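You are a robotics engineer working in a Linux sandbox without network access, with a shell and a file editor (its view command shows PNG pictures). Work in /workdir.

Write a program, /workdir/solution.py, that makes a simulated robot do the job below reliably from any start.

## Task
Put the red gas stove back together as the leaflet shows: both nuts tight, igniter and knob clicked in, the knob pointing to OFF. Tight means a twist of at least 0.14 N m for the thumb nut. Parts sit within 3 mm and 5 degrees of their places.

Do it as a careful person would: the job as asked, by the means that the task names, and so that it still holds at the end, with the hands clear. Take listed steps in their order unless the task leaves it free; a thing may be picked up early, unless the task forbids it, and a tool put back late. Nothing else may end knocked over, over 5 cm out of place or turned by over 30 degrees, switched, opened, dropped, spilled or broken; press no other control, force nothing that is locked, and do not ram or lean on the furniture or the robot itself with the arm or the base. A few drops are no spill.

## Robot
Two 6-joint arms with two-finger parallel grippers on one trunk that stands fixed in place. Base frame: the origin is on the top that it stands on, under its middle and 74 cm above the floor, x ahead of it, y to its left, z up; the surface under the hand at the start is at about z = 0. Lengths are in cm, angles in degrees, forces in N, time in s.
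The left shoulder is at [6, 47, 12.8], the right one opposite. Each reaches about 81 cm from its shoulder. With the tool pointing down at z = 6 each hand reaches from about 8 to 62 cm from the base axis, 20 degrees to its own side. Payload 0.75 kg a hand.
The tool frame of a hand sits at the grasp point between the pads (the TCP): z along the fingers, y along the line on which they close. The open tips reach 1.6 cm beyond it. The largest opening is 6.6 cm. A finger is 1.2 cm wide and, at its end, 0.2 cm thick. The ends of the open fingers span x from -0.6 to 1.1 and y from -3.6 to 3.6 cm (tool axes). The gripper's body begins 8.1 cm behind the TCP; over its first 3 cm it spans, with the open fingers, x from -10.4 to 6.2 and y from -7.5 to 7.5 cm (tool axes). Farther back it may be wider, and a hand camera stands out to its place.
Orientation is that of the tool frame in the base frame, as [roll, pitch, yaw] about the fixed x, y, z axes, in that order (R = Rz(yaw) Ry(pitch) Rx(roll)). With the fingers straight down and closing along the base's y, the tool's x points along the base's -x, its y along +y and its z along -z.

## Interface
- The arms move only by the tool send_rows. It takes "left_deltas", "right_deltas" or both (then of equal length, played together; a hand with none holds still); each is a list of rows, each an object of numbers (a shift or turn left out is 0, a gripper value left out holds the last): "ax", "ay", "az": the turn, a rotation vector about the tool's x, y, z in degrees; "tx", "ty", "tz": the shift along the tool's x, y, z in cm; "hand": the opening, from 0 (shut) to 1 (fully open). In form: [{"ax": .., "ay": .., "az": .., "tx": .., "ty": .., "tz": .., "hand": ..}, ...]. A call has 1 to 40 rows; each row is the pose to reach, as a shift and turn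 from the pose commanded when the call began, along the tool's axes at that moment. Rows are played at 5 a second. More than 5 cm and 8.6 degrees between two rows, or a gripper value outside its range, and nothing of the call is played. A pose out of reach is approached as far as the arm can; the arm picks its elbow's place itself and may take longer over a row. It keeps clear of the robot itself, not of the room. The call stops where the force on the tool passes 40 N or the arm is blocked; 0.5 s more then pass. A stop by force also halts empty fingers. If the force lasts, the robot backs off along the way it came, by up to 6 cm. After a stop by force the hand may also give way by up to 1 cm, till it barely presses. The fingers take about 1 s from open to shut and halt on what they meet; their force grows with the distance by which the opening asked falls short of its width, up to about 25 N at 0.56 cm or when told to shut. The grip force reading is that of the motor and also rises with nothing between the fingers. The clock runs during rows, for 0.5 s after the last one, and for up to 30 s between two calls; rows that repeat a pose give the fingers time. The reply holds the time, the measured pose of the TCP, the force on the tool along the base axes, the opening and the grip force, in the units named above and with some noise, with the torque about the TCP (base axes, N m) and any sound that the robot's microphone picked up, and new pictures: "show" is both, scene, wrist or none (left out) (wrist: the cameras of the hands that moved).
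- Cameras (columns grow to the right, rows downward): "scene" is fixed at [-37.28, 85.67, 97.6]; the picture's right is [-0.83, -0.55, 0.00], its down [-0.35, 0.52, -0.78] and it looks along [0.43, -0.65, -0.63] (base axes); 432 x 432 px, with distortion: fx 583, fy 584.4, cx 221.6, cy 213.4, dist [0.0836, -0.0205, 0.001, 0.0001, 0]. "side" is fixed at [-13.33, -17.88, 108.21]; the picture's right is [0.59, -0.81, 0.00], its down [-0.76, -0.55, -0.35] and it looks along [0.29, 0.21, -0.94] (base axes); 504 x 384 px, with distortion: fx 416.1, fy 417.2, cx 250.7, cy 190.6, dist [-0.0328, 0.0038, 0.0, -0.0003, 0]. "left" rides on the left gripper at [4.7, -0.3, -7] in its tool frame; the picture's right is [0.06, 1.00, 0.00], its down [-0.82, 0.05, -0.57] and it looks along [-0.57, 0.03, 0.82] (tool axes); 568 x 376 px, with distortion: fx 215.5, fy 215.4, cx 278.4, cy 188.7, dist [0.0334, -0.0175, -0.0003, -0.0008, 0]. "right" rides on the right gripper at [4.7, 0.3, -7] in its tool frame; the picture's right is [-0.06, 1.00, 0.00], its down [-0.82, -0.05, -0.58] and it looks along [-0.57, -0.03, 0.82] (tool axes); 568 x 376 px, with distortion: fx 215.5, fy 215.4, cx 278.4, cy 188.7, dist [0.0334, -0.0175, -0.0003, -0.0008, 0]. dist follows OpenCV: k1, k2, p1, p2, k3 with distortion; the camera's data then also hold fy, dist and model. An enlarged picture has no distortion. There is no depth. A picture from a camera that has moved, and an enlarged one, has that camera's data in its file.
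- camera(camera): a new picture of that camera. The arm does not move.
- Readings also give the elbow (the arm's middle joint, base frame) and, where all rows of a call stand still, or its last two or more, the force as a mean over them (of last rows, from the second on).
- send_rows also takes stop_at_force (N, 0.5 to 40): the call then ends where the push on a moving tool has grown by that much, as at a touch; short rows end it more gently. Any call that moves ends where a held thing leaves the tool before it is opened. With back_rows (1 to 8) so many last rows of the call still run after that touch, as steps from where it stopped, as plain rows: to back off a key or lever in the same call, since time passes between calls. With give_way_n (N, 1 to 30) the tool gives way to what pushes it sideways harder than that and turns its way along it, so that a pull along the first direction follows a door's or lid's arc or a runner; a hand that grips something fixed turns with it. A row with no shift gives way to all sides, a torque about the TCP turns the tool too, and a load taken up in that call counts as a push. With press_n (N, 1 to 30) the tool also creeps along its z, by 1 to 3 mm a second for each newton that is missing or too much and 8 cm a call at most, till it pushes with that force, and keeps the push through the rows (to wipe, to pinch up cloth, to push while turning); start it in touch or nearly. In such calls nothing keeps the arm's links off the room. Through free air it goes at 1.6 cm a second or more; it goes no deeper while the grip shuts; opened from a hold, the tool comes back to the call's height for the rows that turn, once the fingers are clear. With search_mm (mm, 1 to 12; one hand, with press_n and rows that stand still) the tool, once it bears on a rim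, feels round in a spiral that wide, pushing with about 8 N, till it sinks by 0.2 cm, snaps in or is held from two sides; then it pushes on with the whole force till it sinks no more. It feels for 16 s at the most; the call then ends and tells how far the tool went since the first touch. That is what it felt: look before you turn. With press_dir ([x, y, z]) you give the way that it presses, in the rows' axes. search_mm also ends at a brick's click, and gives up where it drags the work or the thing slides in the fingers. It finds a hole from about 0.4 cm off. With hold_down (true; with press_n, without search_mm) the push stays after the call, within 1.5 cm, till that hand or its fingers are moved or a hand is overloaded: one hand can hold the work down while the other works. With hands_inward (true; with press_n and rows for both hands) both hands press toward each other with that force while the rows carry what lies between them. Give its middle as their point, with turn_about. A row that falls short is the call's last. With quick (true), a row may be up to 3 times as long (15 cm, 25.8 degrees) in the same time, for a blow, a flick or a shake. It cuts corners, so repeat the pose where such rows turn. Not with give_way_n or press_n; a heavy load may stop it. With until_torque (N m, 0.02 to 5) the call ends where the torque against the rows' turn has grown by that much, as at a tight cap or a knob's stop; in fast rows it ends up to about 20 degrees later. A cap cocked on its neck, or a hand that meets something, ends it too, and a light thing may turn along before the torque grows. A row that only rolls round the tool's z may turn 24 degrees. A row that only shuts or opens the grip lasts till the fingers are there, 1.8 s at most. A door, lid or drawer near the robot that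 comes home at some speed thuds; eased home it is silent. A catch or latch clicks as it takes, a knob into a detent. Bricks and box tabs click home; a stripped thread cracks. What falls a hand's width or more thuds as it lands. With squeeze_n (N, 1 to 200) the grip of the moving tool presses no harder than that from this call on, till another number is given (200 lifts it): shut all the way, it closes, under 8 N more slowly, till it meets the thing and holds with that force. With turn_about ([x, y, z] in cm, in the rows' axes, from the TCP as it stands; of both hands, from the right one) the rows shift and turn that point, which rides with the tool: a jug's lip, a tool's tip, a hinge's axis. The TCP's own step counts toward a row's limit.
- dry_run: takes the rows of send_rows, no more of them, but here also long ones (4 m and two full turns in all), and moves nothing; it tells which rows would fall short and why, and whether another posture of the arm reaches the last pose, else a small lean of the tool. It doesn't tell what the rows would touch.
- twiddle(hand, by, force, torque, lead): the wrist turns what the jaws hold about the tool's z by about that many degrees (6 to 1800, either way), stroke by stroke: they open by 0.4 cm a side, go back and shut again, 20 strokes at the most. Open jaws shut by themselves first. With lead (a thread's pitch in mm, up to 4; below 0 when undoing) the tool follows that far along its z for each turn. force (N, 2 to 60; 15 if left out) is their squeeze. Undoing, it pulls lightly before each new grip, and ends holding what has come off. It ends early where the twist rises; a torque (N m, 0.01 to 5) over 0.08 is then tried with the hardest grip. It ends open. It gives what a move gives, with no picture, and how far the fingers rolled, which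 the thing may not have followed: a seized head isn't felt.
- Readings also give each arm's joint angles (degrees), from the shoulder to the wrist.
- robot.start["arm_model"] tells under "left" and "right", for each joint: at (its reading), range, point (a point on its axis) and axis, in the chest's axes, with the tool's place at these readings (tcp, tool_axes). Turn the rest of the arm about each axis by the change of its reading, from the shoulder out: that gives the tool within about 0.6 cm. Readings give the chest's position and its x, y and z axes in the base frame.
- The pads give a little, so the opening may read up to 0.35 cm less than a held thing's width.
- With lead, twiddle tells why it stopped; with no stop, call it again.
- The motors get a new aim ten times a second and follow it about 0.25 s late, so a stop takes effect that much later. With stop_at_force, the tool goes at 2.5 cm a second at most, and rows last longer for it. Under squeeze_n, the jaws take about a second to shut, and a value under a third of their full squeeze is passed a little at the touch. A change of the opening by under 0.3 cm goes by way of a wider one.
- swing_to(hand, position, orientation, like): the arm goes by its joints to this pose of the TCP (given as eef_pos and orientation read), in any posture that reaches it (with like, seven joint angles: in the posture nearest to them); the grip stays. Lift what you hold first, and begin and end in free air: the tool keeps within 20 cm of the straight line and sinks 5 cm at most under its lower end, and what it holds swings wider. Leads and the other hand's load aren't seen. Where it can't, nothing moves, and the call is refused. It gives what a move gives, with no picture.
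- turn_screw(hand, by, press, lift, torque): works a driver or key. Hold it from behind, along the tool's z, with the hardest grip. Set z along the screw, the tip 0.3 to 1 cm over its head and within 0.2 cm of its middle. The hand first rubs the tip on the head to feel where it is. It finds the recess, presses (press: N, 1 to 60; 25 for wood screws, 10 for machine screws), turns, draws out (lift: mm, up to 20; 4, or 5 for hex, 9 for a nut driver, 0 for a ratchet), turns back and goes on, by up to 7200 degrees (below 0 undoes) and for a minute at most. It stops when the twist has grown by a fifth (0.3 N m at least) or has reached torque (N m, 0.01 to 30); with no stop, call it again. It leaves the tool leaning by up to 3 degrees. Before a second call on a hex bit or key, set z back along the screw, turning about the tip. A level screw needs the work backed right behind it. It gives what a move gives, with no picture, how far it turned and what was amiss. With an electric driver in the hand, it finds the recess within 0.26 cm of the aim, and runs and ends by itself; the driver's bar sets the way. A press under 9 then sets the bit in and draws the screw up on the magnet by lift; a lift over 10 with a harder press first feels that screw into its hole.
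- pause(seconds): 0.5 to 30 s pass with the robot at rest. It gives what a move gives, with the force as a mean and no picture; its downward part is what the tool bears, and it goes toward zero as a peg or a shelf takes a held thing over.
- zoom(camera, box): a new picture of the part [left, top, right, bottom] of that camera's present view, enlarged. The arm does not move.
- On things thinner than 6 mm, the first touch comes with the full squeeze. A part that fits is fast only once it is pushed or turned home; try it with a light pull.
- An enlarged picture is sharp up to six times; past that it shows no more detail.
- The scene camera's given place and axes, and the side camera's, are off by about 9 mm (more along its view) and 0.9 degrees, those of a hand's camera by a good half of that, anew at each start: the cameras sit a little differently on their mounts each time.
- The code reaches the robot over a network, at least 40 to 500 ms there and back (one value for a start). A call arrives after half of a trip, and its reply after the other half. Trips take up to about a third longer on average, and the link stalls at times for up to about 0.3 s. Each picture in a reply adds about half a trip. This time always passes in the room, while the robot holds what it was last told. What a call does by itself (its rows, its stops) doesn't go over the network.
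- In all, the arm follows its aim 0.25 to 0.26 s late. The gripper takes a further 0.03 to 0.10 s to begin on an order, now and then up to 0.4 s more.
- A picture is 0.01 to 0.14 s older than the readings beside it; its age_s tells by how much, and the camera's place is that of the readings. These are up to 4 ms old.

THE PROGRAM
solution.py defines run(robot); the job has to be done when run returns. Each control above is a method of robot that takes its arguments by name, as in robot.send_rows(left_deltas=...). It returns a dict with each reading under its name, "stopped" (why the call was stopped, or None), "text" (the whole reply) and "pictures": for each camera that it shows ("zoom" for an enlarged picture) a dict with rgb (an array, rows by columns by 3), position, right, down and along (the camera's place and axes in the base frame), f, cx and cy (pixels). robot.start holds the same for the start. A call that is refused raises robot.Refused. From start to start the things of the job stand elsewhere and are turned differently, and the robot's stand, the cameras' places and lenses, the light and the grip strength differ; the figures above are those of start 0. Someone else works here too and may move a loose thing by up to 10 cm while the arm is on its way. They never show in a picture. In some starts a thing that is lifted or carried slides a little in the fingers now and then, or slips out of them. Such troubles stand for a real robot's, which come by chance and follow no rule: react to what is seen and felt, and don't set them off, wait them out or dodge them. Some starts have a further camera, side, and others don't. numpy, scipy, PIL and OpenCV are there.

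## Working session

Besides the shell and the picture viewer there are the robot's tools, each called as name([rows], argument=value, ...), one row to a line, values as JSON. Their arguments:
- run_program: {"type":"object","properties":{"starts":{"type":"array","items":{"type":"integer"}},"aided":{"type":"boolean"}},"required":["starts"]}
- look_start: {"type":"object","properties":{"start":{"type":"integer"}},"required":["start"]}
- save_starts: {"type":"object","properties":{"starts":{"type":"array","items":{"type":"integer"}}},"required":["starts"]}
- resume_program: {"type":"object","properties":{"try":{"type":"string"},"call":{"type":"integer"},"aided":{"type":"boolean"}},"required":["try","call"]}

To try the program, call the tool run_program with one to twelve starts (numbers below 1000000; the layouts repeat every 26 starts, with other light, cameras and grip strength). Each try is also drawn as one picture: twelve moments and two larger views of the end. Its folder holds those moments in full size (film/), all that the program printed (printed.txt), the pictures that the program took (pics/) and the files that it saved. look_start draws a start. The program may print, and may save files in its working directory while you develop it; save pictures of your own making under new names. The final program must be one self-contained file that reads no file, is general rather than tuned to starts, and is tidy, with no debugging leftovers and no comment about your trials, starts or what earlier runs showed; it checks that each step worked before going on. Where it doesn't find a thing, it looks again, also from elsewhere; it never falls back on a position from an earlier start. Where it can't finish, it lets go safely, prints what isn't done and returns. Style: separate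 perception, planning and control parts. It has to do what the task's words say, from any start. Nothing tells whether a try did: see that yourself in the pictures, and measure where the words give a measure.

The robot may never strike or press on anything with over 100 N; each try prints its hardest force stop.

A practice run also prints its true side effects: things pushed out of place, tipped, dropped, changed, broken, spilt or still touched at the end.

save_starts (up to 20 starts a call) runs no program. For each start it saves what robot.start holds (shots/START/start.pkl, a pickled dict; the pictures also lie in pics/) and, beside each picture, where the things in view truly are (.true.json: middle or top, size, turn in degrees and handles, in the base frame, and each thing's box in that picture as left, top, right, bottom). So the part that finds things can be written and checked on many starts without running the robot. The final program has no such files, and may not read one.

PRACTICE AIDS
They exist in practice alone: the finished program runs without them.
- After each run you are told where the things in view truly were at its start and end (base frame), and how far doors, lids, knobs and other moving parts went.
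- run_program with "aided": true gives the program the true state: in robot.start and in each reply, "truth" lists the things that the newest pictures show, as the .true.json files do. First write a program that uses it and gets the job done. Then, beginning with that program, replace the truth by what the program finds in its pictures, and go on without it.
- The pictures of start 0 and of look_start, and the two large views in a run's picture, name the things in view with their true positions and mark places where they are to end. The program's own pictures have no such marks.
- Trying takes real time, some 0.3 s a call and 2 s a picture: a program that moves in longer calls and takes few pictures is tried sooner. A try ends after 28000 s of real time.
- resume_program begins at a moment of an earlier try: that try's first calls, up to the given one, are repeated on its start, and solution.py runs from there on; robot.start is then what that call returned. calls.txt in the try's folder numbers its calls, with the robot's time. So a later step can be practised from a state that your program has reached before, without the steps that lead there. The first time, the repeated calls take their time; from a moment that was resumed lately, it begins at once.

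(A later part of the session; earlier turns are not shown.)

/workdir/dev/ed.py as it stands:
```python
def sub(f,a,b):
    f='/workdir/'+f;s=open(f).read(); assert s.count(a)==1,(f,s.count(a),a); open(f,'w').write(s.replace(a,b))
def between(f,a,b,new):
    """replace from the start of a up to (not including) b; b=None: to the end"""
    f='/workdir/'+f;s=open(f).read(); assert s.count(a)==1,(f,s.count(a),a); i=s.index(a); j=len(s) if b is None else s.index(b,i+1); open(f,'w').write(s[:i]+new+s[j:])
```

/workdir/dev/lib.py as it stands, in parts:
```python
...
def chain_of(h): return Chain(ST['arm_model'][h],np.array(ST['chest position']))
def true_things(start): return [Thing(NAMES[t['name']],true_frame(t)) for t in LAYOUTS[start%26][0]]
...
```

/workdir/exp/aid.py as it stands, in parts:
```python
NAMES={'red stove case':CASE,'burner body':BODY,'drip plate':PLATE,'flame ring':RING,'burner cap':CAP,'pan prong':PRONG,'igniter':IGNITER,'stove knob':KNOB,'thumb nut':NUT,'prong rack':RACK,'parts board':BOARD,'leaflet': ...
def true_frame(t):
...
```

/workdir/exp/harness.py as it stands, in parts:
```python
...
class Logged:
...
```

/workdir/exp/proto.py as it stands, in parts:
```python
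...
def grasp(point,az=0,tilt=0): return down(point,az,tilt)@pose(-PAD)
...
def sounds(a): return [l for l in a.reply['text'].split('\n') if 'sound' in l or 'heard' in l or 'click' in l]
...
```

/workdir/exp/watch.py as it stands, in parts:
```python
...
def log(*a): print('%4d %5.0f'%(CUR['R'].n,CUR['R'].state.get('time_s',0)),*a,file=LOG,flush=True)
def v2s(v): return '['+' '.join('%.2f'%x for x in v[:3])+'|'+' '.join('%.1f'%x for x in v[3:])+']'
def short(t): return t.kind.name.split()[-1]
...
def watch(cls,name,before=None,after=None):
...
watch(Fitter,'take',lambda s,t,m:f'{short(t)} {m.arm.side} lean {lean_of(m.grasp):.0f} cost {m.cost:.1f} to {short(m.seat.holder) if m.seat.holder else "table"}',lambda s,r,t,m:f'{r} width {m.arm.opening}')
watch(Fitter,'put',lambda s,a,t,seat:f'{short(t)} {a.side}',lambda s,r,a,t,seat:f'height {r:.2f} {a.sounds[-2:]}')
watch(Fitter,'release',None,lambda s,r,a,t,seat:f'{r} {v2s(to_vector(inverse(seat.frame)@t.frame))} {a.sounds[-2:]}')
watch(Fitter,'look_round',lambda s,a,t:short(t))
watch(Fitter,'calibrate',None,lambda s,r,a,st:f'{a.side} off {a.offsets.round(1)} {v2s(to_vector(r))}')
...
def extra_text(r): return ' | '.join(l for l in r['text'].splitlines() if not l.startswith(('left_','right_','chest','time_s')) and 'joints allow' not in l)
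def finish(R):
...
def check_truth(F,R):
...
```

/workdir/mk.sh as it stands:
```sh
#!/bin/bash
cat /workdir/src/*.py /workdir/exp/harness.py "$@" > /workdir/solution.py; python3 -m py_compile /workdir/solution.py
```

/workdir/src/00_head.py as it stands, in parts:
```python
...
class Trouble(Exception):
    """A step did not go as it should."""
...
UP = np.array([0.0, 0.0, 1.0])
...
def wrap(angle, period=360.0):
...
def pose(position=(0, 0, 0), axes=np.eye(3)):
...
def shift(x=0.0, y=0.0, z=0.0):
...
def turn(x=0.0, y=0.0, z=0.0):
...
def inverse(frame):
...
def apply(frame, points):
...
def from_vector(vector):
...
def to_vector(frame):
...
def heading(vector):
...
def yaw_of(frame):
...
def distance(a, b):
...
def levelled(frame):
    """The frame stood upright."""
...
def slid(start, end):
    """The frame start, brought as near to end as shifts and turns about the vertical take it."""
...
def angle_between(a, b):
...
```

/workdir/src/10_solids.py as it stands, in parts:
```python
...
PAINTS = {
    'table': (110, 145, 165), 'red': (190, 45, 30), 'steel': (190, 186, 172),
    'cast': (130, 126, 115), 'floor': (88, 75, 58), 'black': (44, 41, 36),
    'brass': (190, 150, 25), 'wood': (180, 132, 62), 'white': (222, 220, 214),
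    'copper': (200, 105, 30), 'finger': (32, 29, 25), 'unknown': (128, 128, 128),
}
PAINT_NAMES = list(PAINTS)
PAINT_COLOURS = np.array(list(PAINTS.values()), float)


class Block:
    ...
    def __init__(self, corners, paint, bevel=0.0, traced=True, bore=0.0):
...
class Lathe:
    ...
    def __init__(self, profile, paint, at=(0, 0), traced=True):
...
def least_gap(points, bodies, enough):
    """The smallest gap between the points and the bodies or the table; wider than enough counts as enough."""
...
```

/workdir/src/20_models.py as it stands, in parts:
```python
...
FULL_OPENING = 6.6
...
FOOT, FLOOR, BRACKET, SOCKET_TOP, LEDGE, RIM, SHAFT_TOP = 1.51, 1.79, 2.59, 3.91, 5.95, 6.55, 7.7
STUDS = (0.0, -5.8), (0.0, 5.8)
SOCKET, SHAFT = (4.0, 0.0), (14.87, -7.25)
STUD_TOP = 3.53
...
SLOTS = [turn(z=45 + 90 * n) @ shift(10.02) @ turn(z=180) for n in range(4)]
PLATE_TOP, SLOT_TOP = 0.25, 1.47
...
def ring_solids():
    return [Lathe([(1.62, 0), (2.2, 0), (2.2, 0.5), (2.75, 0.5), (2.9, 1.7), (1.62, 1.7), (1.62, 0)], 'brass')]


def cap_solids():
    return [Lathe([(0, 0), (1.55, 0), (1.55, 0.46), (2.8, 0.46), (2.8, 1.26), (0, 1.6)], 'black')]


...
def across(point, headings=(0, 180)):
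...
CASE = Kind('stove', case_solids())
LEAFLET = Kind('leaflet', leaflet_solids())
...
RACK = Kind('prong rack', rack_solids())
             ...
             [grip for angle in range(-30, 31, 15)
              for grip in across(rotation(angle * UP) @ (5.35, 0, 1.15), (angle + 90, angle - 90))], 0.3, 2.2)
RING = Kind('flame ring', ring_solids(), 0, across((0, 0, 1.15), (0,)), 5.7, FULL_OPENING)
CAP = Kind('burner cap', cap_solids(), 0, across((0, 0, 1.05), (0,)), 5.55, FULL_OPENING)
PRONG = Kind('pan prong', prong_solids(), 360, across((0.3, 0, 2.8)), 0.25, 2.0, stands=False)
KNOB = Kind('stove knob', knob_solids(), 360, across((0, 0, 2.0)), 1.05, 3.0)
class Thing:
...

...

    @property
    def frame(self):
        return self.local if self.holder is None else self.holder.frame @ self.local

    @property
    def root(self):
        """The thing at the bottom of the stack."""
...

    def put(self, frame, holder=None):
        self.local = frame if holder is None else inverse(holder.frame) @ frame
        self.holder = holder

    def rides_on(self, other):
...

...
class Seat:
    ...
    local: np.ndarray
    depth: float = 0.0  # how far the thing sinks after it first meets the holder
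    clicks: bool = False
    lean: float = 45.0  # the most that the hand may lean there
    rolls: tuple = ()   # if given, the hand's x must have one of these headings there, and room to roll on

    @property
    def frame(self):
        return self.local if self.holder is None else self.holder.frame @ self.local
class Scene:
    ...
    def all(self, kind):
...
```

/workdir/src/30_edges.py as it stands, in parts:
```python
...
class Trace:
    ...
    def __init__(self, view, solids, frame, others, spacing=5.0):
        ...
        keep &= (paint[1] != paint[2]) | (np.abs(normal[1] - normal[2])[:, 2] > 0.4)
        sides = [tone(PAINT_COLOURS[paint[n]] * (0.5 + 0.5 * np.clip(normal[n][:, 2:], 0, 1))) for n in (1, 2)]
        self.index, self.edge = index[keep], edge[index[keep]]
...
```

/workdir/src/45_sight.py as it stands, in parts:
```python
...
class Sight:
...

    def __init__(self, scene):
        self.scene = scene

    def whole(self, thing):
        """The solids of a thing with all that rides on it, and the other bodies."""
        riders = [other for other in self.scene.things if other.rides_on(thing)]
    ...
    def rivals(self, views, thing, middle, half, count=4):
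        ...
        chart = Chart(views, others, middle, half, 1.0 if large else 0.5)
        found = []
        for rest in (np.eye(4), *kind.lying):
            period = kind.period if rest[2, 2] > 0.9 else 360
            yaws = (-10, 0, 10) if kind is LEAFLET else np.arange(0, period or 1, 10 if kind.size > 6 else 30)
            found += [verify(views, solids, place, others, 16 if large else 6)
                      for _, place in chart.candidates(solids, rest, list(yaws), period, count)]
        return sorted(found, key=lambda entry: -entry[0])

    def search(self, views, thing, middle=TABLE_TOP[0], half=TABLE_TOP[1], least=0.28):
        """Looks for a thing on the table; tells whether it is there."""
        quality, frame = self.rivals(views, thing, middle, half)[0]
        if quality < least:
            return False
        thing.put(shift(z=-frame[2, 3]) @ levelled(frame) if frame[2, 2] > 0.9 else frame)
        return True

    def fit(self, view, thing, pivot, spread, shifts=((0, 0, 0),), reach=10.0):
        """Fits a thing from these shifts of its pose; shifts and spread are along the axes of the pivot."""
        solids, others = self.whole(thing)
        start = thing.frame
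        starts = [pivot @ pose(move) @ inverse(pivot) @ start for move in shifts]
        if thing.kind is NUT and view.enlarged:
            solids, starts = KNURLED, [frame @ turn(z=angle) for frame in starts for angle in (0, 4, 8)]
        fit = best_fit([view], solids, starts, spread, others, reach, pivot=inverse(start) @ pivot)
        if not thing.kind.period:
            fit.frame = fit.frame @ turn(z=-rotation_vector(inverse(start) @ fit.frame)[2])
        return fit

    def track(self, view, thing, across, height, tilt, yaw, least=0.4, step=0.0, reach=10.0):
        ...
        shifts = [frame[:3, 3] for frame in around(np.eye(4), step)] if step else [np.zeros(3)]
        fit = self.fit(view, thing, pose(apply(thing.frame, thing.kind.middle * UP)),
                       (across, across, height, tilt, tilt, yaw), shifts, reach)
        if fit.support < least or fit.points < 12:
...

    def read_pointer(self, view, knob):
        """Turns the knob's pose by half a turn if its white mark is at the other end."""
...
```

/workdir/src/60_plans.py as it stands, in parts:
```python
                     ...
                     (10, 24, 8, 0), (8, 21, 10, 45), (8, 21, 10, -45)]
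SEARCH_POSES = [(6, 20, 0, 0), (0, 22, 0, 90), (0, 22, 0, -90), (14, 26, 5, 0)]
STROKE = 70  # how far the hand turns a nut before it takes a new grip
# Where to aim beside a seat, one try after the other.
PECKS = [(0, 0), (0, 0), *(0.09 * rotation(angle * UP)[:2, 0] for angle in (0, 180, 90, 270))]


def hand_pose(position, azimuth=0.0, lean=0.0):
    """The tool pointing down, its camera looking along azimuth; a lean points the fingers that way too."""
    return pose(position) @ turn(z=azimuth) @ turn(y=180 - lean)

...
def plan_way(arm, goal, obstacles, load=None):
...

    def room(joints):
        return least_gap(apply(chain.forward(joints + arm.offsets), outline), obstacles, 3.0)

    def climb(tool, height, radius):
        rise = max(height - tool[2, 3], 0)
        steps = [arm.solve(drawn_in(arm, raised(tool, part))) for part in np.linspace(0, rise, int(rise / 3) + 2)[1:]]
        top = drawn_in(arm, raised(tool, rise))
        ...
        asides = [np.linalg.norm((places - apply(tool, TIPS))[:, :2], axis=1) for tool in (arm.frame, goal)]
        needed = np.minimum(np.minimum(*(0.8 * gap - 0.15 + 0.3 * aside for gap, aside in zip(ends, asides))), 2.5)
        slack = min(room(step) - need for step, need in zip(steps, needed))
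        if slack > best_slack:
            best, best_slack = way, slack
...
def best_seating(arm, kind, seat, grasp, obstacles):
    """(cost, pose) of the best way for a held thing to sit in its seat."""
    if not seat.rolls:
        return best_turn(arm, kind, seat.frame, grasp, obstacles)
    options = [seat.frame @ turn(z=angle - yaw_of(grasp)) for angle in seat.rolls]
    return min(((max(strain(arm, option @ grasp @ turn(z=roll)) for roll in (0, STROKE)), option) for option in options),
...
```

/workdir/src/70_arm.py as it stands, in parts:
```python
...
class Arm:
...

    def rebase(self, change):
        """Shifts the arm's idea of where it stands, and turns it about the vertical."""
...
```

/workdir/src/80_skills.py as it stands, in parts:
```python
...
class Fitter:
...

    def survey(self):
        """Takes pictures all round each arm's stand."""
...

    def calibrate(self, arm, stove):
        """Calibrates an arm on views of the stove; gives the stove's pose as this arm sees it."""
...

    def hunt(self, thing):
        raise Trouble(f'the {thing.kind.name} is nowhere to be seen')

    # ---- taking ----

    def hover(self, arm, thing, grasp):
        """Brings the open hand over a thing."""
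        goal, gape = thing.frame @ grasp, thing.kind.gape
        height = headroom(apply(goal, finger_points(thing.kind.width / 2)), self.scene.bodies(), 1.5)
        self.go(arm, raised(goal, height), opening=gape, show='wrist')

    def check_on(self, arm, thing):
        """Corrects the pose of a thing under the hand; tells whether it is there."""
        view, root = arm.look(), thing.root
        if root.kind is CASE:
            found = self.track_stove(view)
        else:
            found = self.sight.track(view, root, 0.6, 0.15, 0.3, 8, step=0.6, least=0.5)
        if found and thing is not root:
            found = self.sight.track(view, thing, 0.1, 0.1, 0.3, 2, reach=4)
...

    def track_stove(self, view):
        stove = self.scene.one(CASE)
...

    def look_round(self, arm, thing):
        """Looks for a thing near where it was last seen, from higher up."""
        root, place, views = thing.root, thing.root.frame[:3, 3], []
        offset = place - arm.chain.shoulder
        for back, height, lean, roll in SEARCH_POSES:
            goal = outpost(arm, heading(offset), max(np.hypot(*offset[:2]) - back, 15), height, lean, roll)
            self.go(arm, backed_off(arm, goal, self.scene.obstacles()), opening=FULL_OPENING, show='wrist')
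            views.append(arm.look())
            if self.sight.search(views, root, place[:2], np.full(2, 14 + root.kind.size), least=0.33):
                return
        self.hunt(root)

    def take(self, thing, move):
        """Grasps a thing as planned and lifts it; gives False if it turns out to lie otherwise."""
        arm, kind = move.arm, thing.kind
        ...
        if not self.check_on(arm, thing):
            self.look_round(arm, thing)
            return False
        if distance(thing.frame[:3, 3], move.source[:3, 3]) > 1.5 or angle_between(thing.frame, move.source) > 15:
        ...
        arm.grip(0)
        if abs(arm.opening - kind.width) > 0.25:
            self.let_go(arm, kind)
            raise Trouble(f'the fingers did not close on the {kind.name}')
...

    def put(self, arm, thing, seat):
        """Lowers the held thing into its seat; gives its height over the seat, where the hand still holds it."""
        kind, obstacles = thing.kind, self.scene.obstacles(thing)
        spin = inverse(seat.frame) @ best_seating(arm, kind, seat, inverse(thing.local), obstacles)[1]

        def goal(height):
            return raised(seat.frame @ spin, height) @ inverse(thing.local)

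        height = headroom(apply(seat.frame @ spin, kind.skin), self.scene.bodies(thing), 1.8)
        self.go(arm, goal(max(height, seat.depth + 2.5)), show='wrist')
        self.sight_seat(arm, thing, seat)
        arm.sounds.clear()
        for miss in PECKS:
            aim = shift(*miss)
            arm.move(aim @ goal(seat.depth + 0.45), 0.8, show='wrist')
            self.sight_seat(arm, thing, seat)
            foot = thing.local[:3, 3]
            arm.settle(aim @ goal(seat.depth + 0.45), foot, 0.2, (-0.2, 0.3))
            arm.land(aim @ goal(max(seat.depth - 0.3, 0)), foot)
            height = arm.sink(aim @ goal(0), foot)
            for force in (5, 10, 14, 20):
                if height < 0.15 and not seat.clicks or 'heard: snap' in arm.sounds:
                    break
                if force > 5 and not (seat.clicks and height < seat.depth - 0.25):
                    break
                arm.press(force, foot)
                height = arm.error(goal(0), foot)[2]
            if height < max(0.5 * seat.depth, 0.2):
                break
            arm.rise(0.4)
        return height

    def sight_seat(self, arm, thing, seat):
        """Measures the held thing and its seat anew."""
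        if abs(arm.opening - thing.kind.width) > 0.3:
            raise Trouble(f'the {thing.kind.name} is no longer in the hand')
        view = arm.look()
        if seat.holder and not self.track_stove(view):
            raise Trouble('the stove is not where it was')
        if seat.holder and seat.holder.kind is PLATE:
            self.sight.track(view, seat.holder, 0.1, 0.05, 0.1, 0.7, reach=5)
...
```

View /workdir/view/a.png

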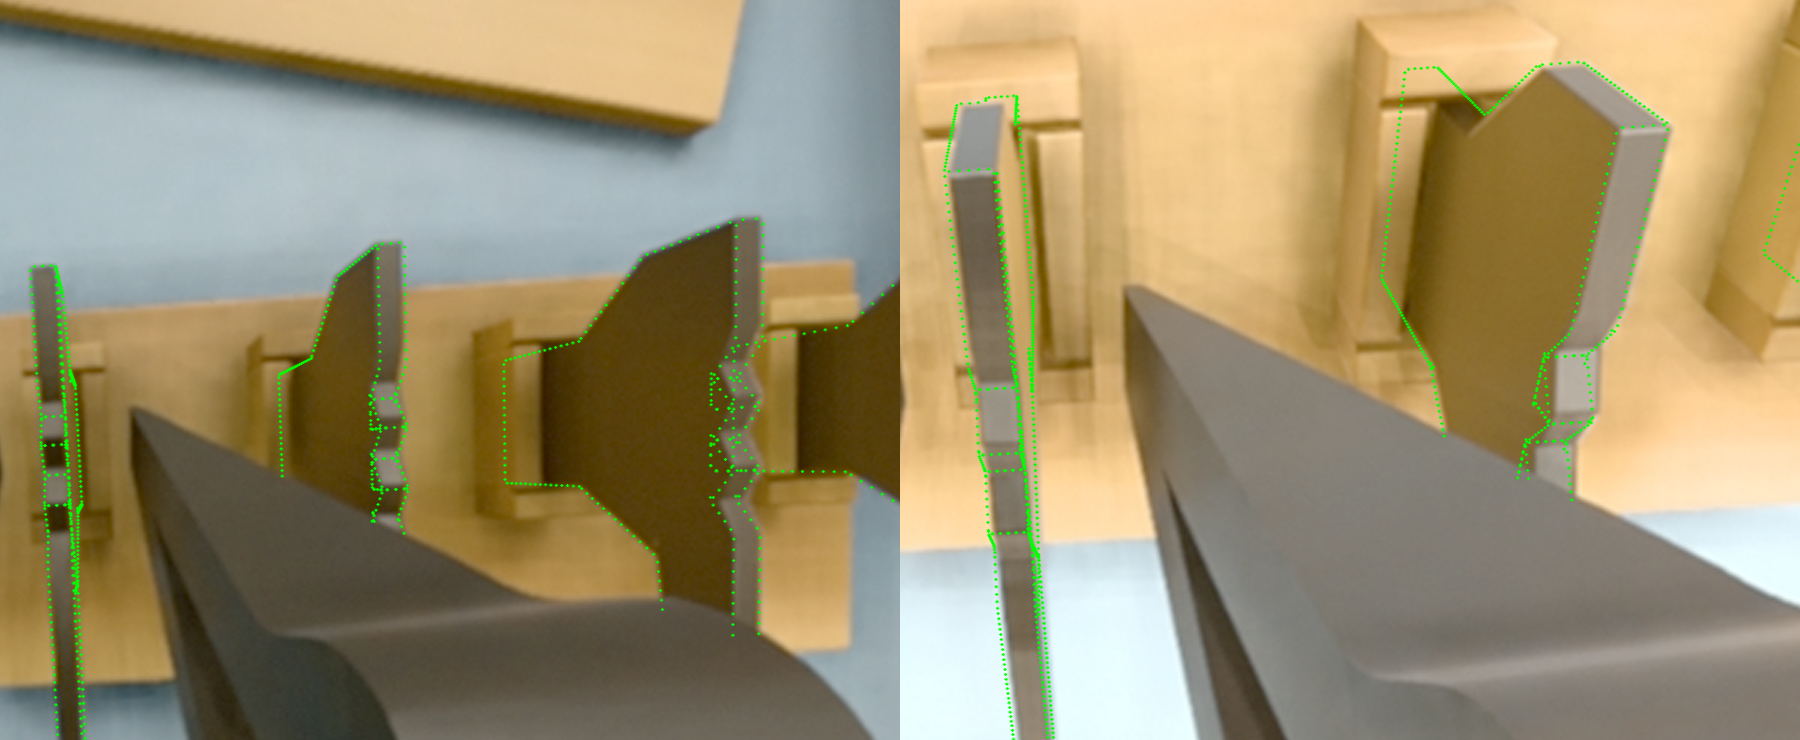

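```bash
cd /workdir/dev && python3 - <<'E'
from ed import *
M='src/20_models.py'
sub(M,"(2.2, 0.5), (2.75, 0.5), (2.9, 1.7)","(2.2, 0.6), (2.75, 0.6), (2.9, 1.7)")
sub(M,"(1.55, 0.46), (2.8, 0.46), (2.8, 1.26)","(1.55, 0.95), (2.8, 0.95), (2.8, 1.26)")
sub(M,"""        self.local = frame if holder is None else inverse(holder.frame) @ frame
        self.holder = holder
""","""        self.local = from_vector(to_vector(frame if holder is None else inverse(holder.frame) @ frame))
        self.holder = holder
""")
sub(M,"""    @property
    def root(self):""","""    @property
    def middle(self):
        return apply(self.frame, self.kind.middle)

    @property
    def root(self):""")
between(M,"    depth: float = 0.0  # how far","    @property\n    def frame(self):\n        return self.local if self.holder is None else self.holder.frame @ self.local\n\n\nclass Scene",
"""    depth: float = 0.0          # how far the thing sinks after it first meets the holder
    peck: tuple = (0.09, 0.09)  # how far beside the seat to aim when it does not sink
    clicks: bool = False
    thread: float = 0.0         # how far the thing is then screwed down
    lean: float = 45.0          # the most that the hand may lean there

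""")
P='src/60_plans.py'
between(P,"STROKE = 70 ","\n\ndef hand_pose",
"""STROKE = 70                  # how far the hand turns a nut before it takes a new grip
STROKE_HEADINGS = (125, -55)  # of the hand in the stove's frame, so that a stroke passes the burner
PECKS = [(0, 0), (0, 0), (1, 0), (-1, 0), (0, 1), (0, -1), (2, 0), (-2, 0)]
""")
sub(P,"""    if not seat.rolls:
        return best_turn""","""    if not seat.thread:
        return best_turn""")
sub(P,"for angle in seat.rolls]","for angle in STROKE_HEADINGS]")
between(P,"    def room(joints):\n        return least_gap","    def climb",
'''    def room(joints):
        """The gap to the known things, and the height over the table."""
        points = apply(chain.forward(joints + arm.offsets), outline)
        return least_gap(points, obstacles, 3.0), points[:, 2].min()

''')
between(P,"        needed = np.minimum(np.minimum(*(0.8","        if slack > best_slack",
"""        needed = np.minimum(*(np.multiply(gaps, 0.8) - 0.15 + 0.3 * aside[:, None] for gaps, aside in zip(ends, asides)))
        slack = ([room(step) for step in steps] - np.minimum(needed, (2.5, 7.0))).min()
""")
S='src/45_sight.py'
between(S,"    def __init__(self, scene):","    def whole",
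'''    def __init__(self, scene):
        self.scene = scene
        self.refuted = []  # (kind, pose) of what a closer look did not bear out

''')
between(S,"        found = []\n        for rest in (np.eye(4)","    def fit(self",
'''        found = []
        for rest in (np.eye(4), *kind.lying):
            upright = rest[2, 2] > 0.9
            period = kind.period if upright else 360
            yaws = (-10, 0, 10) if kind is LEAFLET else np.arange(0, period or 1, 10 if kind.size > 6 else 30)
            for _, place in chart.candidates(solids, rest, list(yaws), period, count):
                quality, frame = verify(views, solids, place, others, 16 if large else 6)
                frame = slid(place, shift(z=place[2, 3] - frame[2, 3]) @ frame)
                found.append((quality * (1 if upright else 0.7) * self.credit(kind, frame, others), frame))
        return sorted(found, key=lambda entry: -entry[0])

    def credit(self, kind, frame, others):
        """How credible a place is: not where something else is, and hardly where the thing was missed."""
        middle = apply(frame, kind.middle)
        if kind.size < 30 and least_gap(middle[None], others, 0.6) < min(0.6, middle[2]):
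            return 0.0
        return 0.5 ** sum(other is kind and distance(apply(place, kind.middle), middle) < 1.5
                          for other, place in self.refuted)

    def search(self, views, thing, middle=TABLE_TOP[0], half=TABLE_TOP[1], least=0.28):
        """Looks for a thing on the table; tells whether it is there."""
        quality, frame = self.rivals(views, thing, middle, half)[0]
        if quality >= least:
            thing.put(frame)
        return quality >= least

''')
sub(S,"""        fit = self.fit(view, thing, pose(apply(thing.frame, thing.kind.middle * UP)),
                       (across, across, height, tilt, tilt, yaw), shifts, reach)""",
"""        pivot = pose(apply(thing.frame, thing.kind.middle * UP))
        fit = self.fit(view, thing, pivot, (across, across, height, tilt, tilt, yaw), shifts, reach)""")
sub(S,"""    def read_pointer""",'''    def misfit(self, view, thing):
        """How far, and by how many degrees, a resting thing is seen to be from its pose."""
        fit = self.fit(view, thing, pose(thing.middle), (0.2, 0.2, 0.4, 3, 3, 3))
        if fit.support < 0.4:
            return np.inf, np.inf
        return distance(apply(fit.frame, thing.kind.middle), thing.middle), angle_between(fit.frame, thing.frame)

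    def read_pointer''')
E_='src/30_edges.py'
sub(E_,"""        sides = [tone(PAINT_COLOURS""","""        keep &= ~(np.isin(paint[1], DARK) & np.isin(paint[2], DARK) & (owner[1] != owner[2]))
        sides = [tone(PAINT_COLOURS""")
sub('src/10_solids.py',"PAINT_COLOURS = np.array(list(PAINTS.values()), float)\n","PAINT_COLOURS = np.array(list(PAINTS.values()), float)\nDARK = [PAINT_NAMES.index(name) for name in ('black', 'finger')]\n")
K='src/80_skills.py'
between(K,"    def survey(self):","    def calibrate",
'''    def pan(self, arm, bearings, radius, height, lean):
        """Takes pictures round the arm's stand; bearings count outward."""
        for bearing in bearings:
            goal = outpost(arm, arm.sign * bearing, radius, height, lean)
            self.go(arm, backed_off(arm, goal, self.scene.obstacles()), opening=FULL_OPENING, show='wrist')
            self.snap(arm)

    def survey(self):
        """Draws both hands in and takes the first pictures."""
        for arm in self.arms:
            arm.swing(arm.solve(outpost(arm, arm.joints[0], 16, 28, -10)))
        for arm in self.arms:
            self.pan(arm, *PANS[0])
            arm.table = table_tone([picture for owner, _, picture in self.album if owner is arm])

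''')
between(K,"    def hunt(self, thing):","    # ---- taking",
'''    def hunt(self, thing):
        """Looks for a thing all over the table, in ever wider rings."""
        first = len(self.album)
        for pan in PANS[::-1]:
            for arm in sorted(self.arms, key=lambda arm: arm is not nearest(self.arms, thing.frame)):
                self.call_up(arm)
                self.pan(arm, *pan)
                if self.sight.search(self.views(first), thing):
                    return
        if not self.sight.search(self.views(first), thing, least=0.1):
            raise Trouble(f'the {thing.kind.name} is nowhere to be seen')

''')
sub(P,"SEARCH_POSES = [","""# Rings of pictures round an arm's stand: (bearings, radius, height, lean).
PANS = [((-85, -45, -5, 35), 15, 33, 4), ((50, 20, -10, -40, -70, -100), 32, 24, 0)]
SEARCH_POSES = [""")
between(K,"    def look_round(self, arm, thing):","    def take(self",
'''    def look_round(self, arm, thing):
        """Looks for a thing near where it was last seen, from higher up."""
        root, place, first = thing.root, thing.root.middle, len(self.album)
        offset = place - arm.chain.shoulder
        self.call_up(arm)
        for back, height, lean, roll in SEARCH_POSES:
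            goal = outpost(arm, heading(offset), max(np.hypot(*offset[:2]) - back, 15), height, lean, roll)
            self.go(arm, backed_off(arm, goal, self.scene.obstacles()), opening=FULL_OPENING, show='wrist')
            self.snap(arm)
            if self.sight.search(self.views(first), root, place[:2], np.full(2, 14 + root.kind.size), least=0.33):
                return
        self.hunt(root)

''')
sub(K,"""            self.look_round(arm, thing)
            return False""","""            self.sight.refuted.append((thing.root.kind, thing.root.frame))
            self.look_round(arm, thing)
            return False""")
sub(K,"""        if abs(arm.opening - kind.width) > 0.25:
""","""        if not arm.holds(kind):
""")
between(K,"    def put(self, arm, thing, seat):",None,
'''    def put(self, arm, thing, seat):
        """Lowers the held thing into its seat, and keeps hold of it."""
        kind, obstacles = thing.kind, self.scene.obstacles(thing)
        spin = inverse(seat.frame) @ best_seating(arm, kind, seat, inverse(thing.local), obstacles)[1]

        def goal(height, peck=(0, 0)):
            return seat.frame @ shift(*np.multiply(peck, seat.peck), height) @ spin @ inverse(thing.local)

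        height = headroom(apply(seat.frame @ spin, kind.skin), self.scene.bodies(thing), 1.8)
        self.go(arm, goal(max(height, seat.depth + 2.5)), show='wrist')
        if not self.sight_seat(arm, thing, seat):
            raise Trouble(f'the place for the {kind.name} is not to be seen')
        arm.sounds.clear()
        for peck in PECKS:
            arm.move(goal(seat.depth + 0.45, peck), 0.8, show='wrist')
            self.sight_seat(arm, thing, seat)
            foot = thing.local[:3, 3]
            arm.settle(goal(seat.depth + 0.45, peck), foot, 0.2, (-0.2, 0.3))
            arm.land(goal(max(seat.depth - 0.3, 0), peck), foot)
            if self.push_home(arm, goal(0, peck), foot, seat):
                return
            arm.rise(0.4)
        raise Trouble(f'the {kind.name} does not go into its place')

    @staticmethod
    def push_home(arm, goal, foot, seat):
        """Sinks the foot of a held thing to the goal; presses harder only on what is in its guide and has to click."""
        height = arm.sink(goal, foot)
        for force in (5, 10, 14, 20):
            if 'heard: snap' in arm.sounds if seat.clicks else height < 0.15:
                return True
            if force > 5 and not (seat.clicks and height < seat.depth - 0.25):
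                break
            arm.press(force, foot)
            height = arm.error(goal, foot)[2]
        return 'heard: snap' in arm.sounds if seat.clicks else height < max(0.4 * seat.depth, 0.2)

    def sight_seat(self, arm, thing, seat):
        """Measures the held thing and its seat anew; tells whether the seat was seen."""
        if not arm.holds(thing.kind):
            raise Trouble(f'the {thing.kind.name} is no longer in the hand')
        view = arm.look()
        seen = seat.holder is None or self.track_root(view, seat.holder.root)
        if seen and seat.holder and seat.holder.kind is PLATE:
            self.sight.track(view, seat.holder, 0.05, 0.03, 0.1, 0.4, least=0.55, reach=4)
        if not self.sight.track_held(self.close_up(arm, thing, seat.frame[:3, 3]), thing):
            raise Trouble(f'the {thing.kind.name} does not lie in the hand as it should')
        return seen

    def screw_down(self, arm, nut, seat):
        """Turns a nut, stroke by stroke, till it twice resists with the twist of a tight one."""
        start, twists = inverse(seat.frame) @ arm.frame, []
        pad = apply(start, nut.kind.pad)
        start[:2, 3] -= pad[:2]
        for stroke in range(MOST_STROKES):
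            twists.append(abs(arm.roll(STROKE, 0)))
            if not arm.holds(nut.kind):
                raise Trouble('the nut has come off its stud')
            nut.put(seat.frame @ shift(z=-min(PITCH * stroke * STROKE / 360, seat.thread)), seat.holder)
            if (np.array(twists[-3:]) > np.median(twists) + TIGHT).sum() >= 2:
                return
            arm.roll(-STROKE, nut.kind.width + 0.65, show='wrist' if stroke % 4 == 0 else 'none')
            if stroke % 4 == 0:
                self.track_root(arm.look(), nut.root)
                self.sight.misfit(self.close_up(arm, nut), nut)
                arm.settle(nut.frame @ start, nut.kind.pad, 0.08, (-0.2, 0.2), tries=3)
        raise Trouble('the nut does not get tight')

    def release(self, arm, thing, seat):
        """Lets go of a thing in its seat; tells whether it is seen to sit there."""
        spin = yaw_of(inverse(seat.frame) @ thing.frame)
        thing.put(seat.frame @ shift(z=-seat.thread) @ turn(z=spin), seat.holder)
        self.let_go(arm, thing.kind)
        if seat.holder is None:
            return self.check_on(arm, thing)
        self.track_root(arm.look(), thing.root)
        view = self.close_up(arm, thing)
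        off, askew = self.sight.misfit(view, thing)
        self.sight.track(view, thing, 0.1, 0.02, 0.3, 2, reach=4)
        return off < 0.6 and askew < 9

    def bring(self, thing, seat, spare_seats=()):
        """Moves a thing to its seat, by way of a stop if need be; gives the arm, which still holds it there."""
        for _ in range(8):
            move = plan_step(self.scene, self.arms, thing, seat, spare_seats)
            if move is None:
                raise Trouble(f'no way to move the {thing.kind.name}')
            if self.take(thing, move):
                self.put(move.arm, thing, move.seat)
                if move.seat is seat:
                    return move.arm
                self.release(move.arm, thing, move.seat)
        raise Trouble(f'the {thing.kind.name} keeps getting away')

    def recover(self, thing, home):
        """After trouble: empties the hand, and finds out where the thing is."""
        arm = thing.holder
        if arm not in self.arms:
            arm = nearest(self.arms, thing.frame)
        elif arm.holds(thing.kind):
            arm.rise(headroom(apply(thing.frame, thing.kind.skin), self.scene.bodies(thing), 1.0) + 0.5)
            seat = table_stops(self.scene, thing, [arm])[0] if thing.kind.stands else home
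            self.put(arm, thing, seat)
            self.release(arm, thing, seat)
            return
        else:
            thing.put(shift(*thing.middle[:2]))
            self.let_go(arm, thing.kind)
        self.look_round(arm, thing)

    def install(self, thing, seat, spare_seats=()):
        """Fits a thing in its seat, and tries again where that goes wrong."""
        home = Seat(thing.holder, thing.local.copy(), 1.1)
        for _ in range(4):
            try:
                arm = self.bring(thing, seat, spare_seats)
                if seat.thread:
                    self.screw_down(arm, thing, seat)
                if self.release(arm, thing, seat):
                    return
                raise Trouble(f'the {thing.kind.name} does not sit right')
            except Trouble as trouble:
                print(f'Trying again: {trouble}.')
                self.recover(thing, home)
        raise Trouble(f'the {thing.kind.name} could not be fitted')
''')
between(K,"        view, root = arm.look(), thing.root\n","        if found and thing is not root:",
'''        view, root = arm.look(), thing.root
        found = self.track_root(view, root)
''')
between(K,"    def track_stove(self, view):","    def look_round",
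'''    def track_root(self, view, thing):
        """Corrects the pose of a thing that stands on the table; tells whether it is there."""
        if thing.kind is not CASE:
            return self.sight.track(view, thing, 0.6, 0.15, 0.3, 8, step=0.6, least=0.5)
        before = thing.local
        thing.put(levelled(before))
        found = self.sight.track(view, thing, 0.4, 0.2, 0.5, 1, reach=12, step=0.5, least=0.45)
        if not found:
            thing.put(before)
        return found

''')
sub(P,"STROKE = 70                  #","PITCH, MOST_STROKES = 0.1, 48\nTIGHT = 0.16                  # N m of twist beyond that of a nut that runs free\nSTROKE = 70                   #")
sub('src/70_arm.py',"    def rebase(self",'''    def holds(self, kind):
        return abs(self.opening - kind.width) < min(0.27, 0.7 * kind.width)

    def rebase(self''')
sub(M,"across((0.3, 0, 2.8)), 0.25, 2.0","across((0.3, 0, 2.8)), 0.2, 2.0")
sub(M,"(angle + 90, angle - 90))], 0.3, 2.2)","(angle + 90, angle - 90))], 0.26, 2.2)")
sub(M,"(0,)), 5.55, FULL_OPENING)\nPRONG","(0,)), 5.48, FULL_OPENING)\nPRONG")
E
cat > /workdir/src/90_job.py <<'E'


# ======================================================================================
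# The job
# ======================================================================================

STEPS = ['igniter', 'burner body', 'first nut', 'second nut', 'drip plate', 'flame ring', 'burner cap',
         'first prong', 'second prong', 'third prong', 'fourth prong', 'knob']


def leaflet_steps(scene, arms):
    """Yields (thing, seat, spare seats) in the order of the leaflet."""
    stove, body, plate, ring = (scene.one(kind) for kind in (CASE, BODY, PLATE, RING))
    yield scene.one(IGNITER), Seat(stove, shift(*SOCKET, SOCKET_TOP - 1.0), 1.0, clicks=True), ()
    yield body, Seat(stove, shift(z=BRACKET), 0.94), ()

    studs = [Seat(stove, shift(*stud, STUD_TOP - 0.15), 0.15, thread=0.5, lean=0) for stud in STUDS]
    for nut, stud in best_pairing(scene, arms, scene.all(NUT), studs):
        yield nut, stud, ()

    yield plate, Seat(stove, shift(z=LEDGE), 0.6, (0.15, 0.15)), ()
    yield ring, Seat(body, shift(z=4.22), 0.6, (0.12, 0.12)), ()
    yield scene.one(CAP), Seat(ring, shift(z=1.14), 0.6, (0.12, 0.12)), ()

    shoulder = nearest(arms, scene.one(RACK).frame).chain.shoulder
    slots = sorted((Seat(plate, slot @ shift(z=PLATE_TOP), 1.22, (0.17, 0.1)) for slot in SLOTS),
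                   key=lambda slot: -distance(slot.frame[:3, 3], shoulder))
    for number, prong in enumerate(scene.all(PRONG)):
        yield prong, slots[number], slots[number + 1:]

    yield scene.one(KNOB), Seat(stove, shift(*SHAFT, RIM + 0.1) @ turn(z=-90), 1.05, clicks=True), ()


def run(robot):
    fitter, left_to_do = Fitter(robot), list(STEPS)
    try:
        fitter.survey()
        fitter.take_bearings()
        fitter.find_parts()
        for step in leaflet_steps(fitter.scene, fitter.arms):
            fitter.install(*step)
            left_to_do.pop(0)
    except (Trouble, robot.Refused) as trouble:
        print(f'Giving up: {trouble}. Not fitted: {", ".join(left_to_do)}.')
    else:
        print('The stove is put together.')
    for arm in fitter.arms:
        fitter.park(arm)
E
cat >> /workdir/src/60_plans.py <<'E'


def best_pairing(scene, arms, things, seats):
    """(thing, seat) pairs such that as few things as possible need a stop on their way."""
    def cost(thing, seat):
        move = plan_move(arms, thing.kind, thing.frame, seat, scene.obstacles(thing))
        return min(move.cost, 12) if move else 12

    pairings = [list(zip(order, seats)) for order in itertools.permutations(things)]
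    return min(pairings, key=lambda pairs: sum(cost(*pair) for pair in pairs))
E
cd /workdir; cat dev/p1.py; cat exp/layouts.py | cut -c1-200; grep -n "width" runs/014_start8/dev.txt | head -20
```

```text
from lib import *
import time,types
from multiprocessing import Pool
class FakeArm:
    def __init__(s,h): s.side=h;s.chain=chain_of(h);s.offsets=np.zeros(6)
def scene_of(s):
    A=[FakeArm('left'),FakeArm('right')];sc=Scene([a.chain.shoulder for a in A]);sc.things=true_things(s);return sc,A
def lean_of(m): return np.degrees(np.arcsin(-m.grasp[2,0]*-1))
def job(s):
    sc,A=scene_of(s);st=sc.one(CASE);txt='%2d'%s;t0=time.time()
    def do(t,seat,spare=()):
        nonlocal txt;txt+=' '+t.kind.name.split()[-1][:3]+':'
        for k in range(3):
            m=plan_step(sc,A,t,seat,spare)
            if m is None: txt+='FAIL';break
            txt+='%s%d(%.0f)'%(m.arm.side[0].upper(),round(lean_of(m)),m.cost);t.put(m.seat.frame,m.seat.holder)
            if m.seat is seat: break
        t.put(seat.frame,seat.holder)
    do(sc.one(IGNITER),Seat(st,shift(*SOCKET,SOCKET_TOP-1.05)))
    b=sc.one(BODY);do(b,Seat(st,shift(z=BRACKET)))
    for n,sd in zip(sc.all(NUT),STUDS): do(n,Seat(b,shift(*sd,.26),lean=0))
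    p=sc.one(PLATE);do(p,Seat(st,shift(z=LEDGE-.2)))
    r=sc.one(RING);do(r,Seat(b,shift(z=4.3)));do(sc.one(CAP),Seat(r,shift(z=1.24)))
    slots=sorted([Seat(p,S@shift(z=PLATE_TOP)) for S in SLOTS],key=lambda x:-distance(x.frame[:3,3],A[1].chain.shoulder))
    for k,t in enumerate(sc.all(PRONG)): do(t,slots[k],slots[k+1:])
    do(sc.one(KNOB),Seat(st,shift(*SHAFT,RIM+.1)@turn(z=-90)))
    return txt+' %.0fs'%(time.time()-t0)
if __name__=='__main__':
    with Pool(2) as p: print('\n'.join(p.map(job,[int(a) for a in sys.argv[1:]] or range(26))))
LAYOUTS={0: ([{'name': 'red stove case', 'centre': [22.0, -0.4, 4.3], 'yaw': 176.0, 'tilt': 0}, {'name': 'burner body', 'centre': [11.7, 21.5, 2.4], 'yaw': 101.0, 'tilt': 0}, {'name': 'drip plate', 'c
29:  28   117   take True width 1.08
49:  50   170   take True width 5.5
71:  74   225   take True width 2.01
137: 177   473   take True width 2.08
154: 193   514   take True width 2.09
269: 306   766   take True width 0.25
289: 323   806   take True width 5.72
309: 340   844   take True width 5.41
330: 357   882   take True width 0.19
354: 380   951   take True width 0.18
```

```bash
cd /workdir/dev && python3 - <<'E'
from ed import *
K='src/80_skills.py'
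sub(K,"""            if (np.array(twists[-3:]) > np.median(twists) + TIGHT).sum() >= 2:
                return
            arm.roll(-STROKE, nut.kind.width + 0.65, show""","""            if (np.array(twists[-3:]) > min(np.median(twists), 0.11) + TIGHT).sum() >= 2:
                arm.roll(-STROKE / 2, nut.kind.width + 0.65)
                return
            arm.roll(-STROKE, nut.kind.width + 0.65, show""")
W='exp/watch.py'
sub(W,"lambda s,r,a,t,seat:f'height {r:.2f} {a.sounds[-2:]}')","lambda s,r,a,t,seat:f'{a.sounds[-2:]}')")
sub(W,"f'{r} {v2s(to_vector(inverse(seat.frame)@t.frame))} {a.sounds[-2:]}')","f'{short(t)} {r} {v2s(to_vector(inverse(seat.frame)@t.frame))} TRUE {true_rel(t)}')")
sub(W,"watch(Fitter,'look_round'","""TR={}
def true_rel(t):
    T=[x for e in CUR['R'].log[-4:] for x in e['r'].get('truth') or ()];st=[x for x in T if x['name']=='red stove case']
    if st: TR['stove']=true_frame(st[-1])
    c=[x for x in T if NAMES.get(x['name']) is t.kind]
    if not c or 'stove' not in TR: return '-'
    mine=apply(inverse(CUR['F'].scene.one(CASE).frame),t.middle);x=min(c[::-1],key=lambda x:distance(apply(inverse(TR['stove']),x['centre']),mine))
    return '%s foot %.1f yaw %.0f tilt %s'%(apply(inverse(TR['stove']),x['centre']).round(1),x['foot_top_z'][0],wrap(x['yaw']-yaw_of(TR['stove'])),x['tilt'])
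watch(Sight,'misfit',None,lambda s,r,v,t:'%s %.2f %.1f'%(short(t),*r))
watch(Fitter,'recover',lambda s,t,h:f'{short(t)} TRUE {true_rel(t)}')
watch(Fitter,'hunt',lambda s,t:short(t))
TW=[]
watch(Arm,'roll',None,lambda s,r,a,*x,**k:'') if 0 else None
_roll=Arm.roll
def roll_(s,angle,*a,**k):
    r=_roll(s,angle,*a,**k)
    if angle>0: TW.append('%.2f'%r)
    return r
Arm.roll=roll_
def tw_(*a):
    t=' '.join(TW);TW.clear();return t
watch(Fitter,'screw_down',None,tw_)
_note=Arm.note
def note_(s,r):
    _note(s,r)
    if 'R' in CUR and r.get('stopped') or 'heard' in r['text']: log('  !!',s.side,r.get('stopped'),extra_text(r)[:200],'w',s.opening,'at',s.frame[:3,3].round(1))
Arm.note=note_
_T=Trouble
class Trouble(_T):
    def __init__(s,m): super().__init__(m);log('TROUBLE',m,' '.join(TW))
watch(Fitter,'look_round'""")
open('/workdir/exp/j2.py','w').write('''_run=run
_fi=Fitter.__init__
def fi_(s,r): CUR['F']=s;_fi(s,r)
Fitter.__init__=fi_
_fp=Fitter.find_parts
def fp_(s): _fp(s);check_truth(s,CUR['R']);CUR['R'].tag=''
Fitter.find_parts=fp_
for n in ('look_round','hunt'):
    def mk(old):
        def new(s,*a):
            R=CUR['R'];R.tag='keep_'+old.__name__
            try:
                R.camera(camera='scene');return old(s,*a)
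            finally: R.tag=''
        return new
    setattr(Fitter,n,mk(getattr(Fitter,n)))
def run(robot):
    R=Logged(robot);CUR['R']=R;R.tag='keep'
    try: _run(R)
    except Exception as e:
        log(traceback.format_exc());print('FAILED',repr(e))
    finally: finish(R)
''')
E
cat > p1.py <<'E'
from lib import *
import time,types
from multiprocessing import Pool
class FakeArm:
    def __init__(s,h): s.side=h;s.chain=chain_of(h);s.offsets=np.zeros(6)
def scene_of(s):
    A=[FakeArm('left'),FakeArm('right')];sc=Scene([a.chain.shoulder for a in A]);sc.things=true_things(s);return sc,A
def lean_of(m): return np.degrees(np.arcsin(-m.grasp[2,0]*-1))
def job(s):
    sc,A=scene_of(s);txt='%2d'%s;t0=time.time()
    for t,seat,spare in leaflet_steps(sc,A):
        txt+=' '+t.kind.name.split()[-1][:2]+':'
        for k in range(4):
            m=plan_step(sc,A,t,seat,spare)
            if m is None: txt+='FAIL';break
            txt+='%s%d'%(m.arm.side[0].upper(),round(lean_of(m)))+('(%.0f)'%m.cost if m.cost>5 else '');t.put(m.seat.frame,m.seat.holder)
            if m.seat is seat: break
        t.put(seat.frame,seat.holder)
    return txt+' %.0fs'%(time.time()-t0)
if __name__=='__main__':
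    with Pool(2) as p: print('\n'.join(p.map(job,[int(a) for a in sys.argv[1:]] or range(26))))
E
OMP_NUM_THREADS=1 python3 p1.py; cd ..; ./mk.sh exp/aid.py exp/watch.py exp/j2.py
```

```text
 0 ig:R0 bo:L0 nu:R0 nu:R0 pl:L0 ri:L0 ca:R0 pr:R-16 pr:R0 pr:R0 pr:R0 kn:R0 7s
 1 ig:R0 bo:R0 nu:R0 nu:R0 pl:L-24 ri:L-32(6) ca:R0 pr:R0 pr:R0 pr:R0 pr:R0 kn:R0 10s
 2 ig:R0 bo:L0 nu:R0 nu:R0L0 pl:L0 ri:L0 ca:L0 pr:R0L8 pr:R0L8 pr:R0L-24 pr:R0 kn:R24 26s
 3 ig:R0 bo:L-8 nu:R0 nu:R0 pl:L0 ri:L-8 ca:R0 pr:R-16 pr:R-8 pr:R0 pr:R0 kn:R0L-8 19s
 4 ig:R-24 bo:L0 nu:R0L0 nu:L0 pl:L0 ri:L0 ca:L-16 pr:R-8L0 pr:R-8L0 pr:R-8L0 pr:R-8 kn:R0 27s
 5 ig:R-16 bo:L0 nu:R-8L0 nu:L0 pl:L0 ri:L0 ca:R-32(6) pr:R-16L0 pr:R-16L0 pr:R-16L0 pr:R-16 kn:R0 59s
 6 ig:R0 bo:L-24 nu:R0 nu:R0 pl:L-16 ri:R-8 ca:R0 pr:R-16 pr:R0 pr:R0 pr:R0 kn:R0L0 19s
 7 ig:R0 bo:R0 nu:R0 nu:R0 pl:L0 ri:L-16 ca:R0 pr:R-8 pr:R0 pr:R0 pr:R0 kn:R32(8) 20s
 8 ig:R0 bo:L0 nu:R0 nu:R0L0 pl:L0 ri:L0 ca:L0 pr:R-32(7) pr:R0L0 pr:R-8 pr:R0 kn:R0 26s
 9 ig:R-8 bo:L0 nu:R0 nu:R0L0 pl:L0 ri:L0 ca:R-8 pr:R-32(6) pr:R16 pr:R0 pr:R0 kn:R24 20s
10 ig:R-8 bo:L0 nu:L0 nu:R0 pl:L0 ri:L0 ca:L-8 pr:L16 pr:R0L0 pr:R-8 pr:R0 kn:R-24 10s
11 ig:R0 bo:L-8 nu:FAIL nu:R0 pl:L0 ri:L-8 ca:R0 pr:R8 pr:R0 pr:R0 pr:R0 kn:R0 37s
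12 ig:R0 bo:L-16 nu:R0 nu:FAIL pl:L0 ri:L-16 ca:R0 pr:R-24(7) pr:R0R16 pr:R0 pr:R0 kn:R0 21s
13 ig:R-8 bo:L0 nu:R0L0 nu:R0L0 pl:L0 ri:L0 ca:R-24 pr:R0L0 pr:R0L0 pr:R0L0 pr:R0 kn:R0 46s
14 ig:R0 bo:L0 nu:R0 nu:R0 pl:L0 ri:L0 ca:R0 pr:R0 pr:R0 pr:R0 pr:R0 kn:R0 6s
15 ig:R0 bo:L-8 nu:R0 nu:L0 pl:L0 ri:L8 ca:R0 pr:R-16 pr:R0 pr:R0 pr:R0 kn:L-24 7s
16 ig:R-24 bo:L0 nu:R-8L0 nu:R24L0 pl:L0 ri:L0 ca:L16 pr:R-16L0 pr:R-16L0 pr:R-16L0 pr:R-16 kn:L0 44s
17 ig:R0 bo:L0 nu:L0 nu:R0L0 pl:L0 ri:L0 ca:L-8 pr:R0L0 pr:R0L0 pr:R-16 pr:R0 kn:R0 28s
18 ig:R0 bo:L0 nu:R0 nu:R0L0 pl:L0 ri:L0 ca:R-8 pr:R24 pr:R24 pr:R0 pr:R0 kn:R8 22s
19 ig:R0 bo:L0 nu:R0 nu:L0 pl:L0 ri:L0 ca:R0 pr:R-24 pr:R-16 pr:R0 pr:R0 kn:R0 9s
20 ig:R0 bo:R0 nu:R8L0 nu:R0 pl:L0 ri:L-8 ca:R0 pr:R16 pr:R8 pr:R0 pr:R0 kn:R0 31s
21 ig:R-8 bo:L0 nu:R-8L0 nu:R0L0 pl:L0 ri:L8 ca:R-16 pr:R0L0 pr:R0L0 pr:R0L-8 pr:R0 kn:R0 49s
22 ig:R0 bo:L-8 nu:R0 nu:FAIL pl:L0 ri:L-8 ca:R0 pr:R8L0 pr:R8 pr:R0 pr:R0 kn:R0 19s
23 ig:R-32(6) bo:L0 nu:R0L0 nu:R0L0 pl:L0 ri:L0 ca:L0 pr:R-16L0 pr:R-16L0 pr:R-16L0 pr:R-16 kn:R0 36s
24 ig:R-16 bo:L0 nu:R0L0 nu:L0 pl:L0 ri:L0 ca:R-24(5) pr:R-8L0 pr:R-8L0 pr:R-8L-8 pr:R-8 kn:R0 31s
25 ig:R-16 bo:L0 nu:FAIL nu:R0 pl:L0 ri:L0 ca:L-16 pr:R0L-16 pr:R0L16 pr:R0L-24 pr:R0 kn:R0L0 50s
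```

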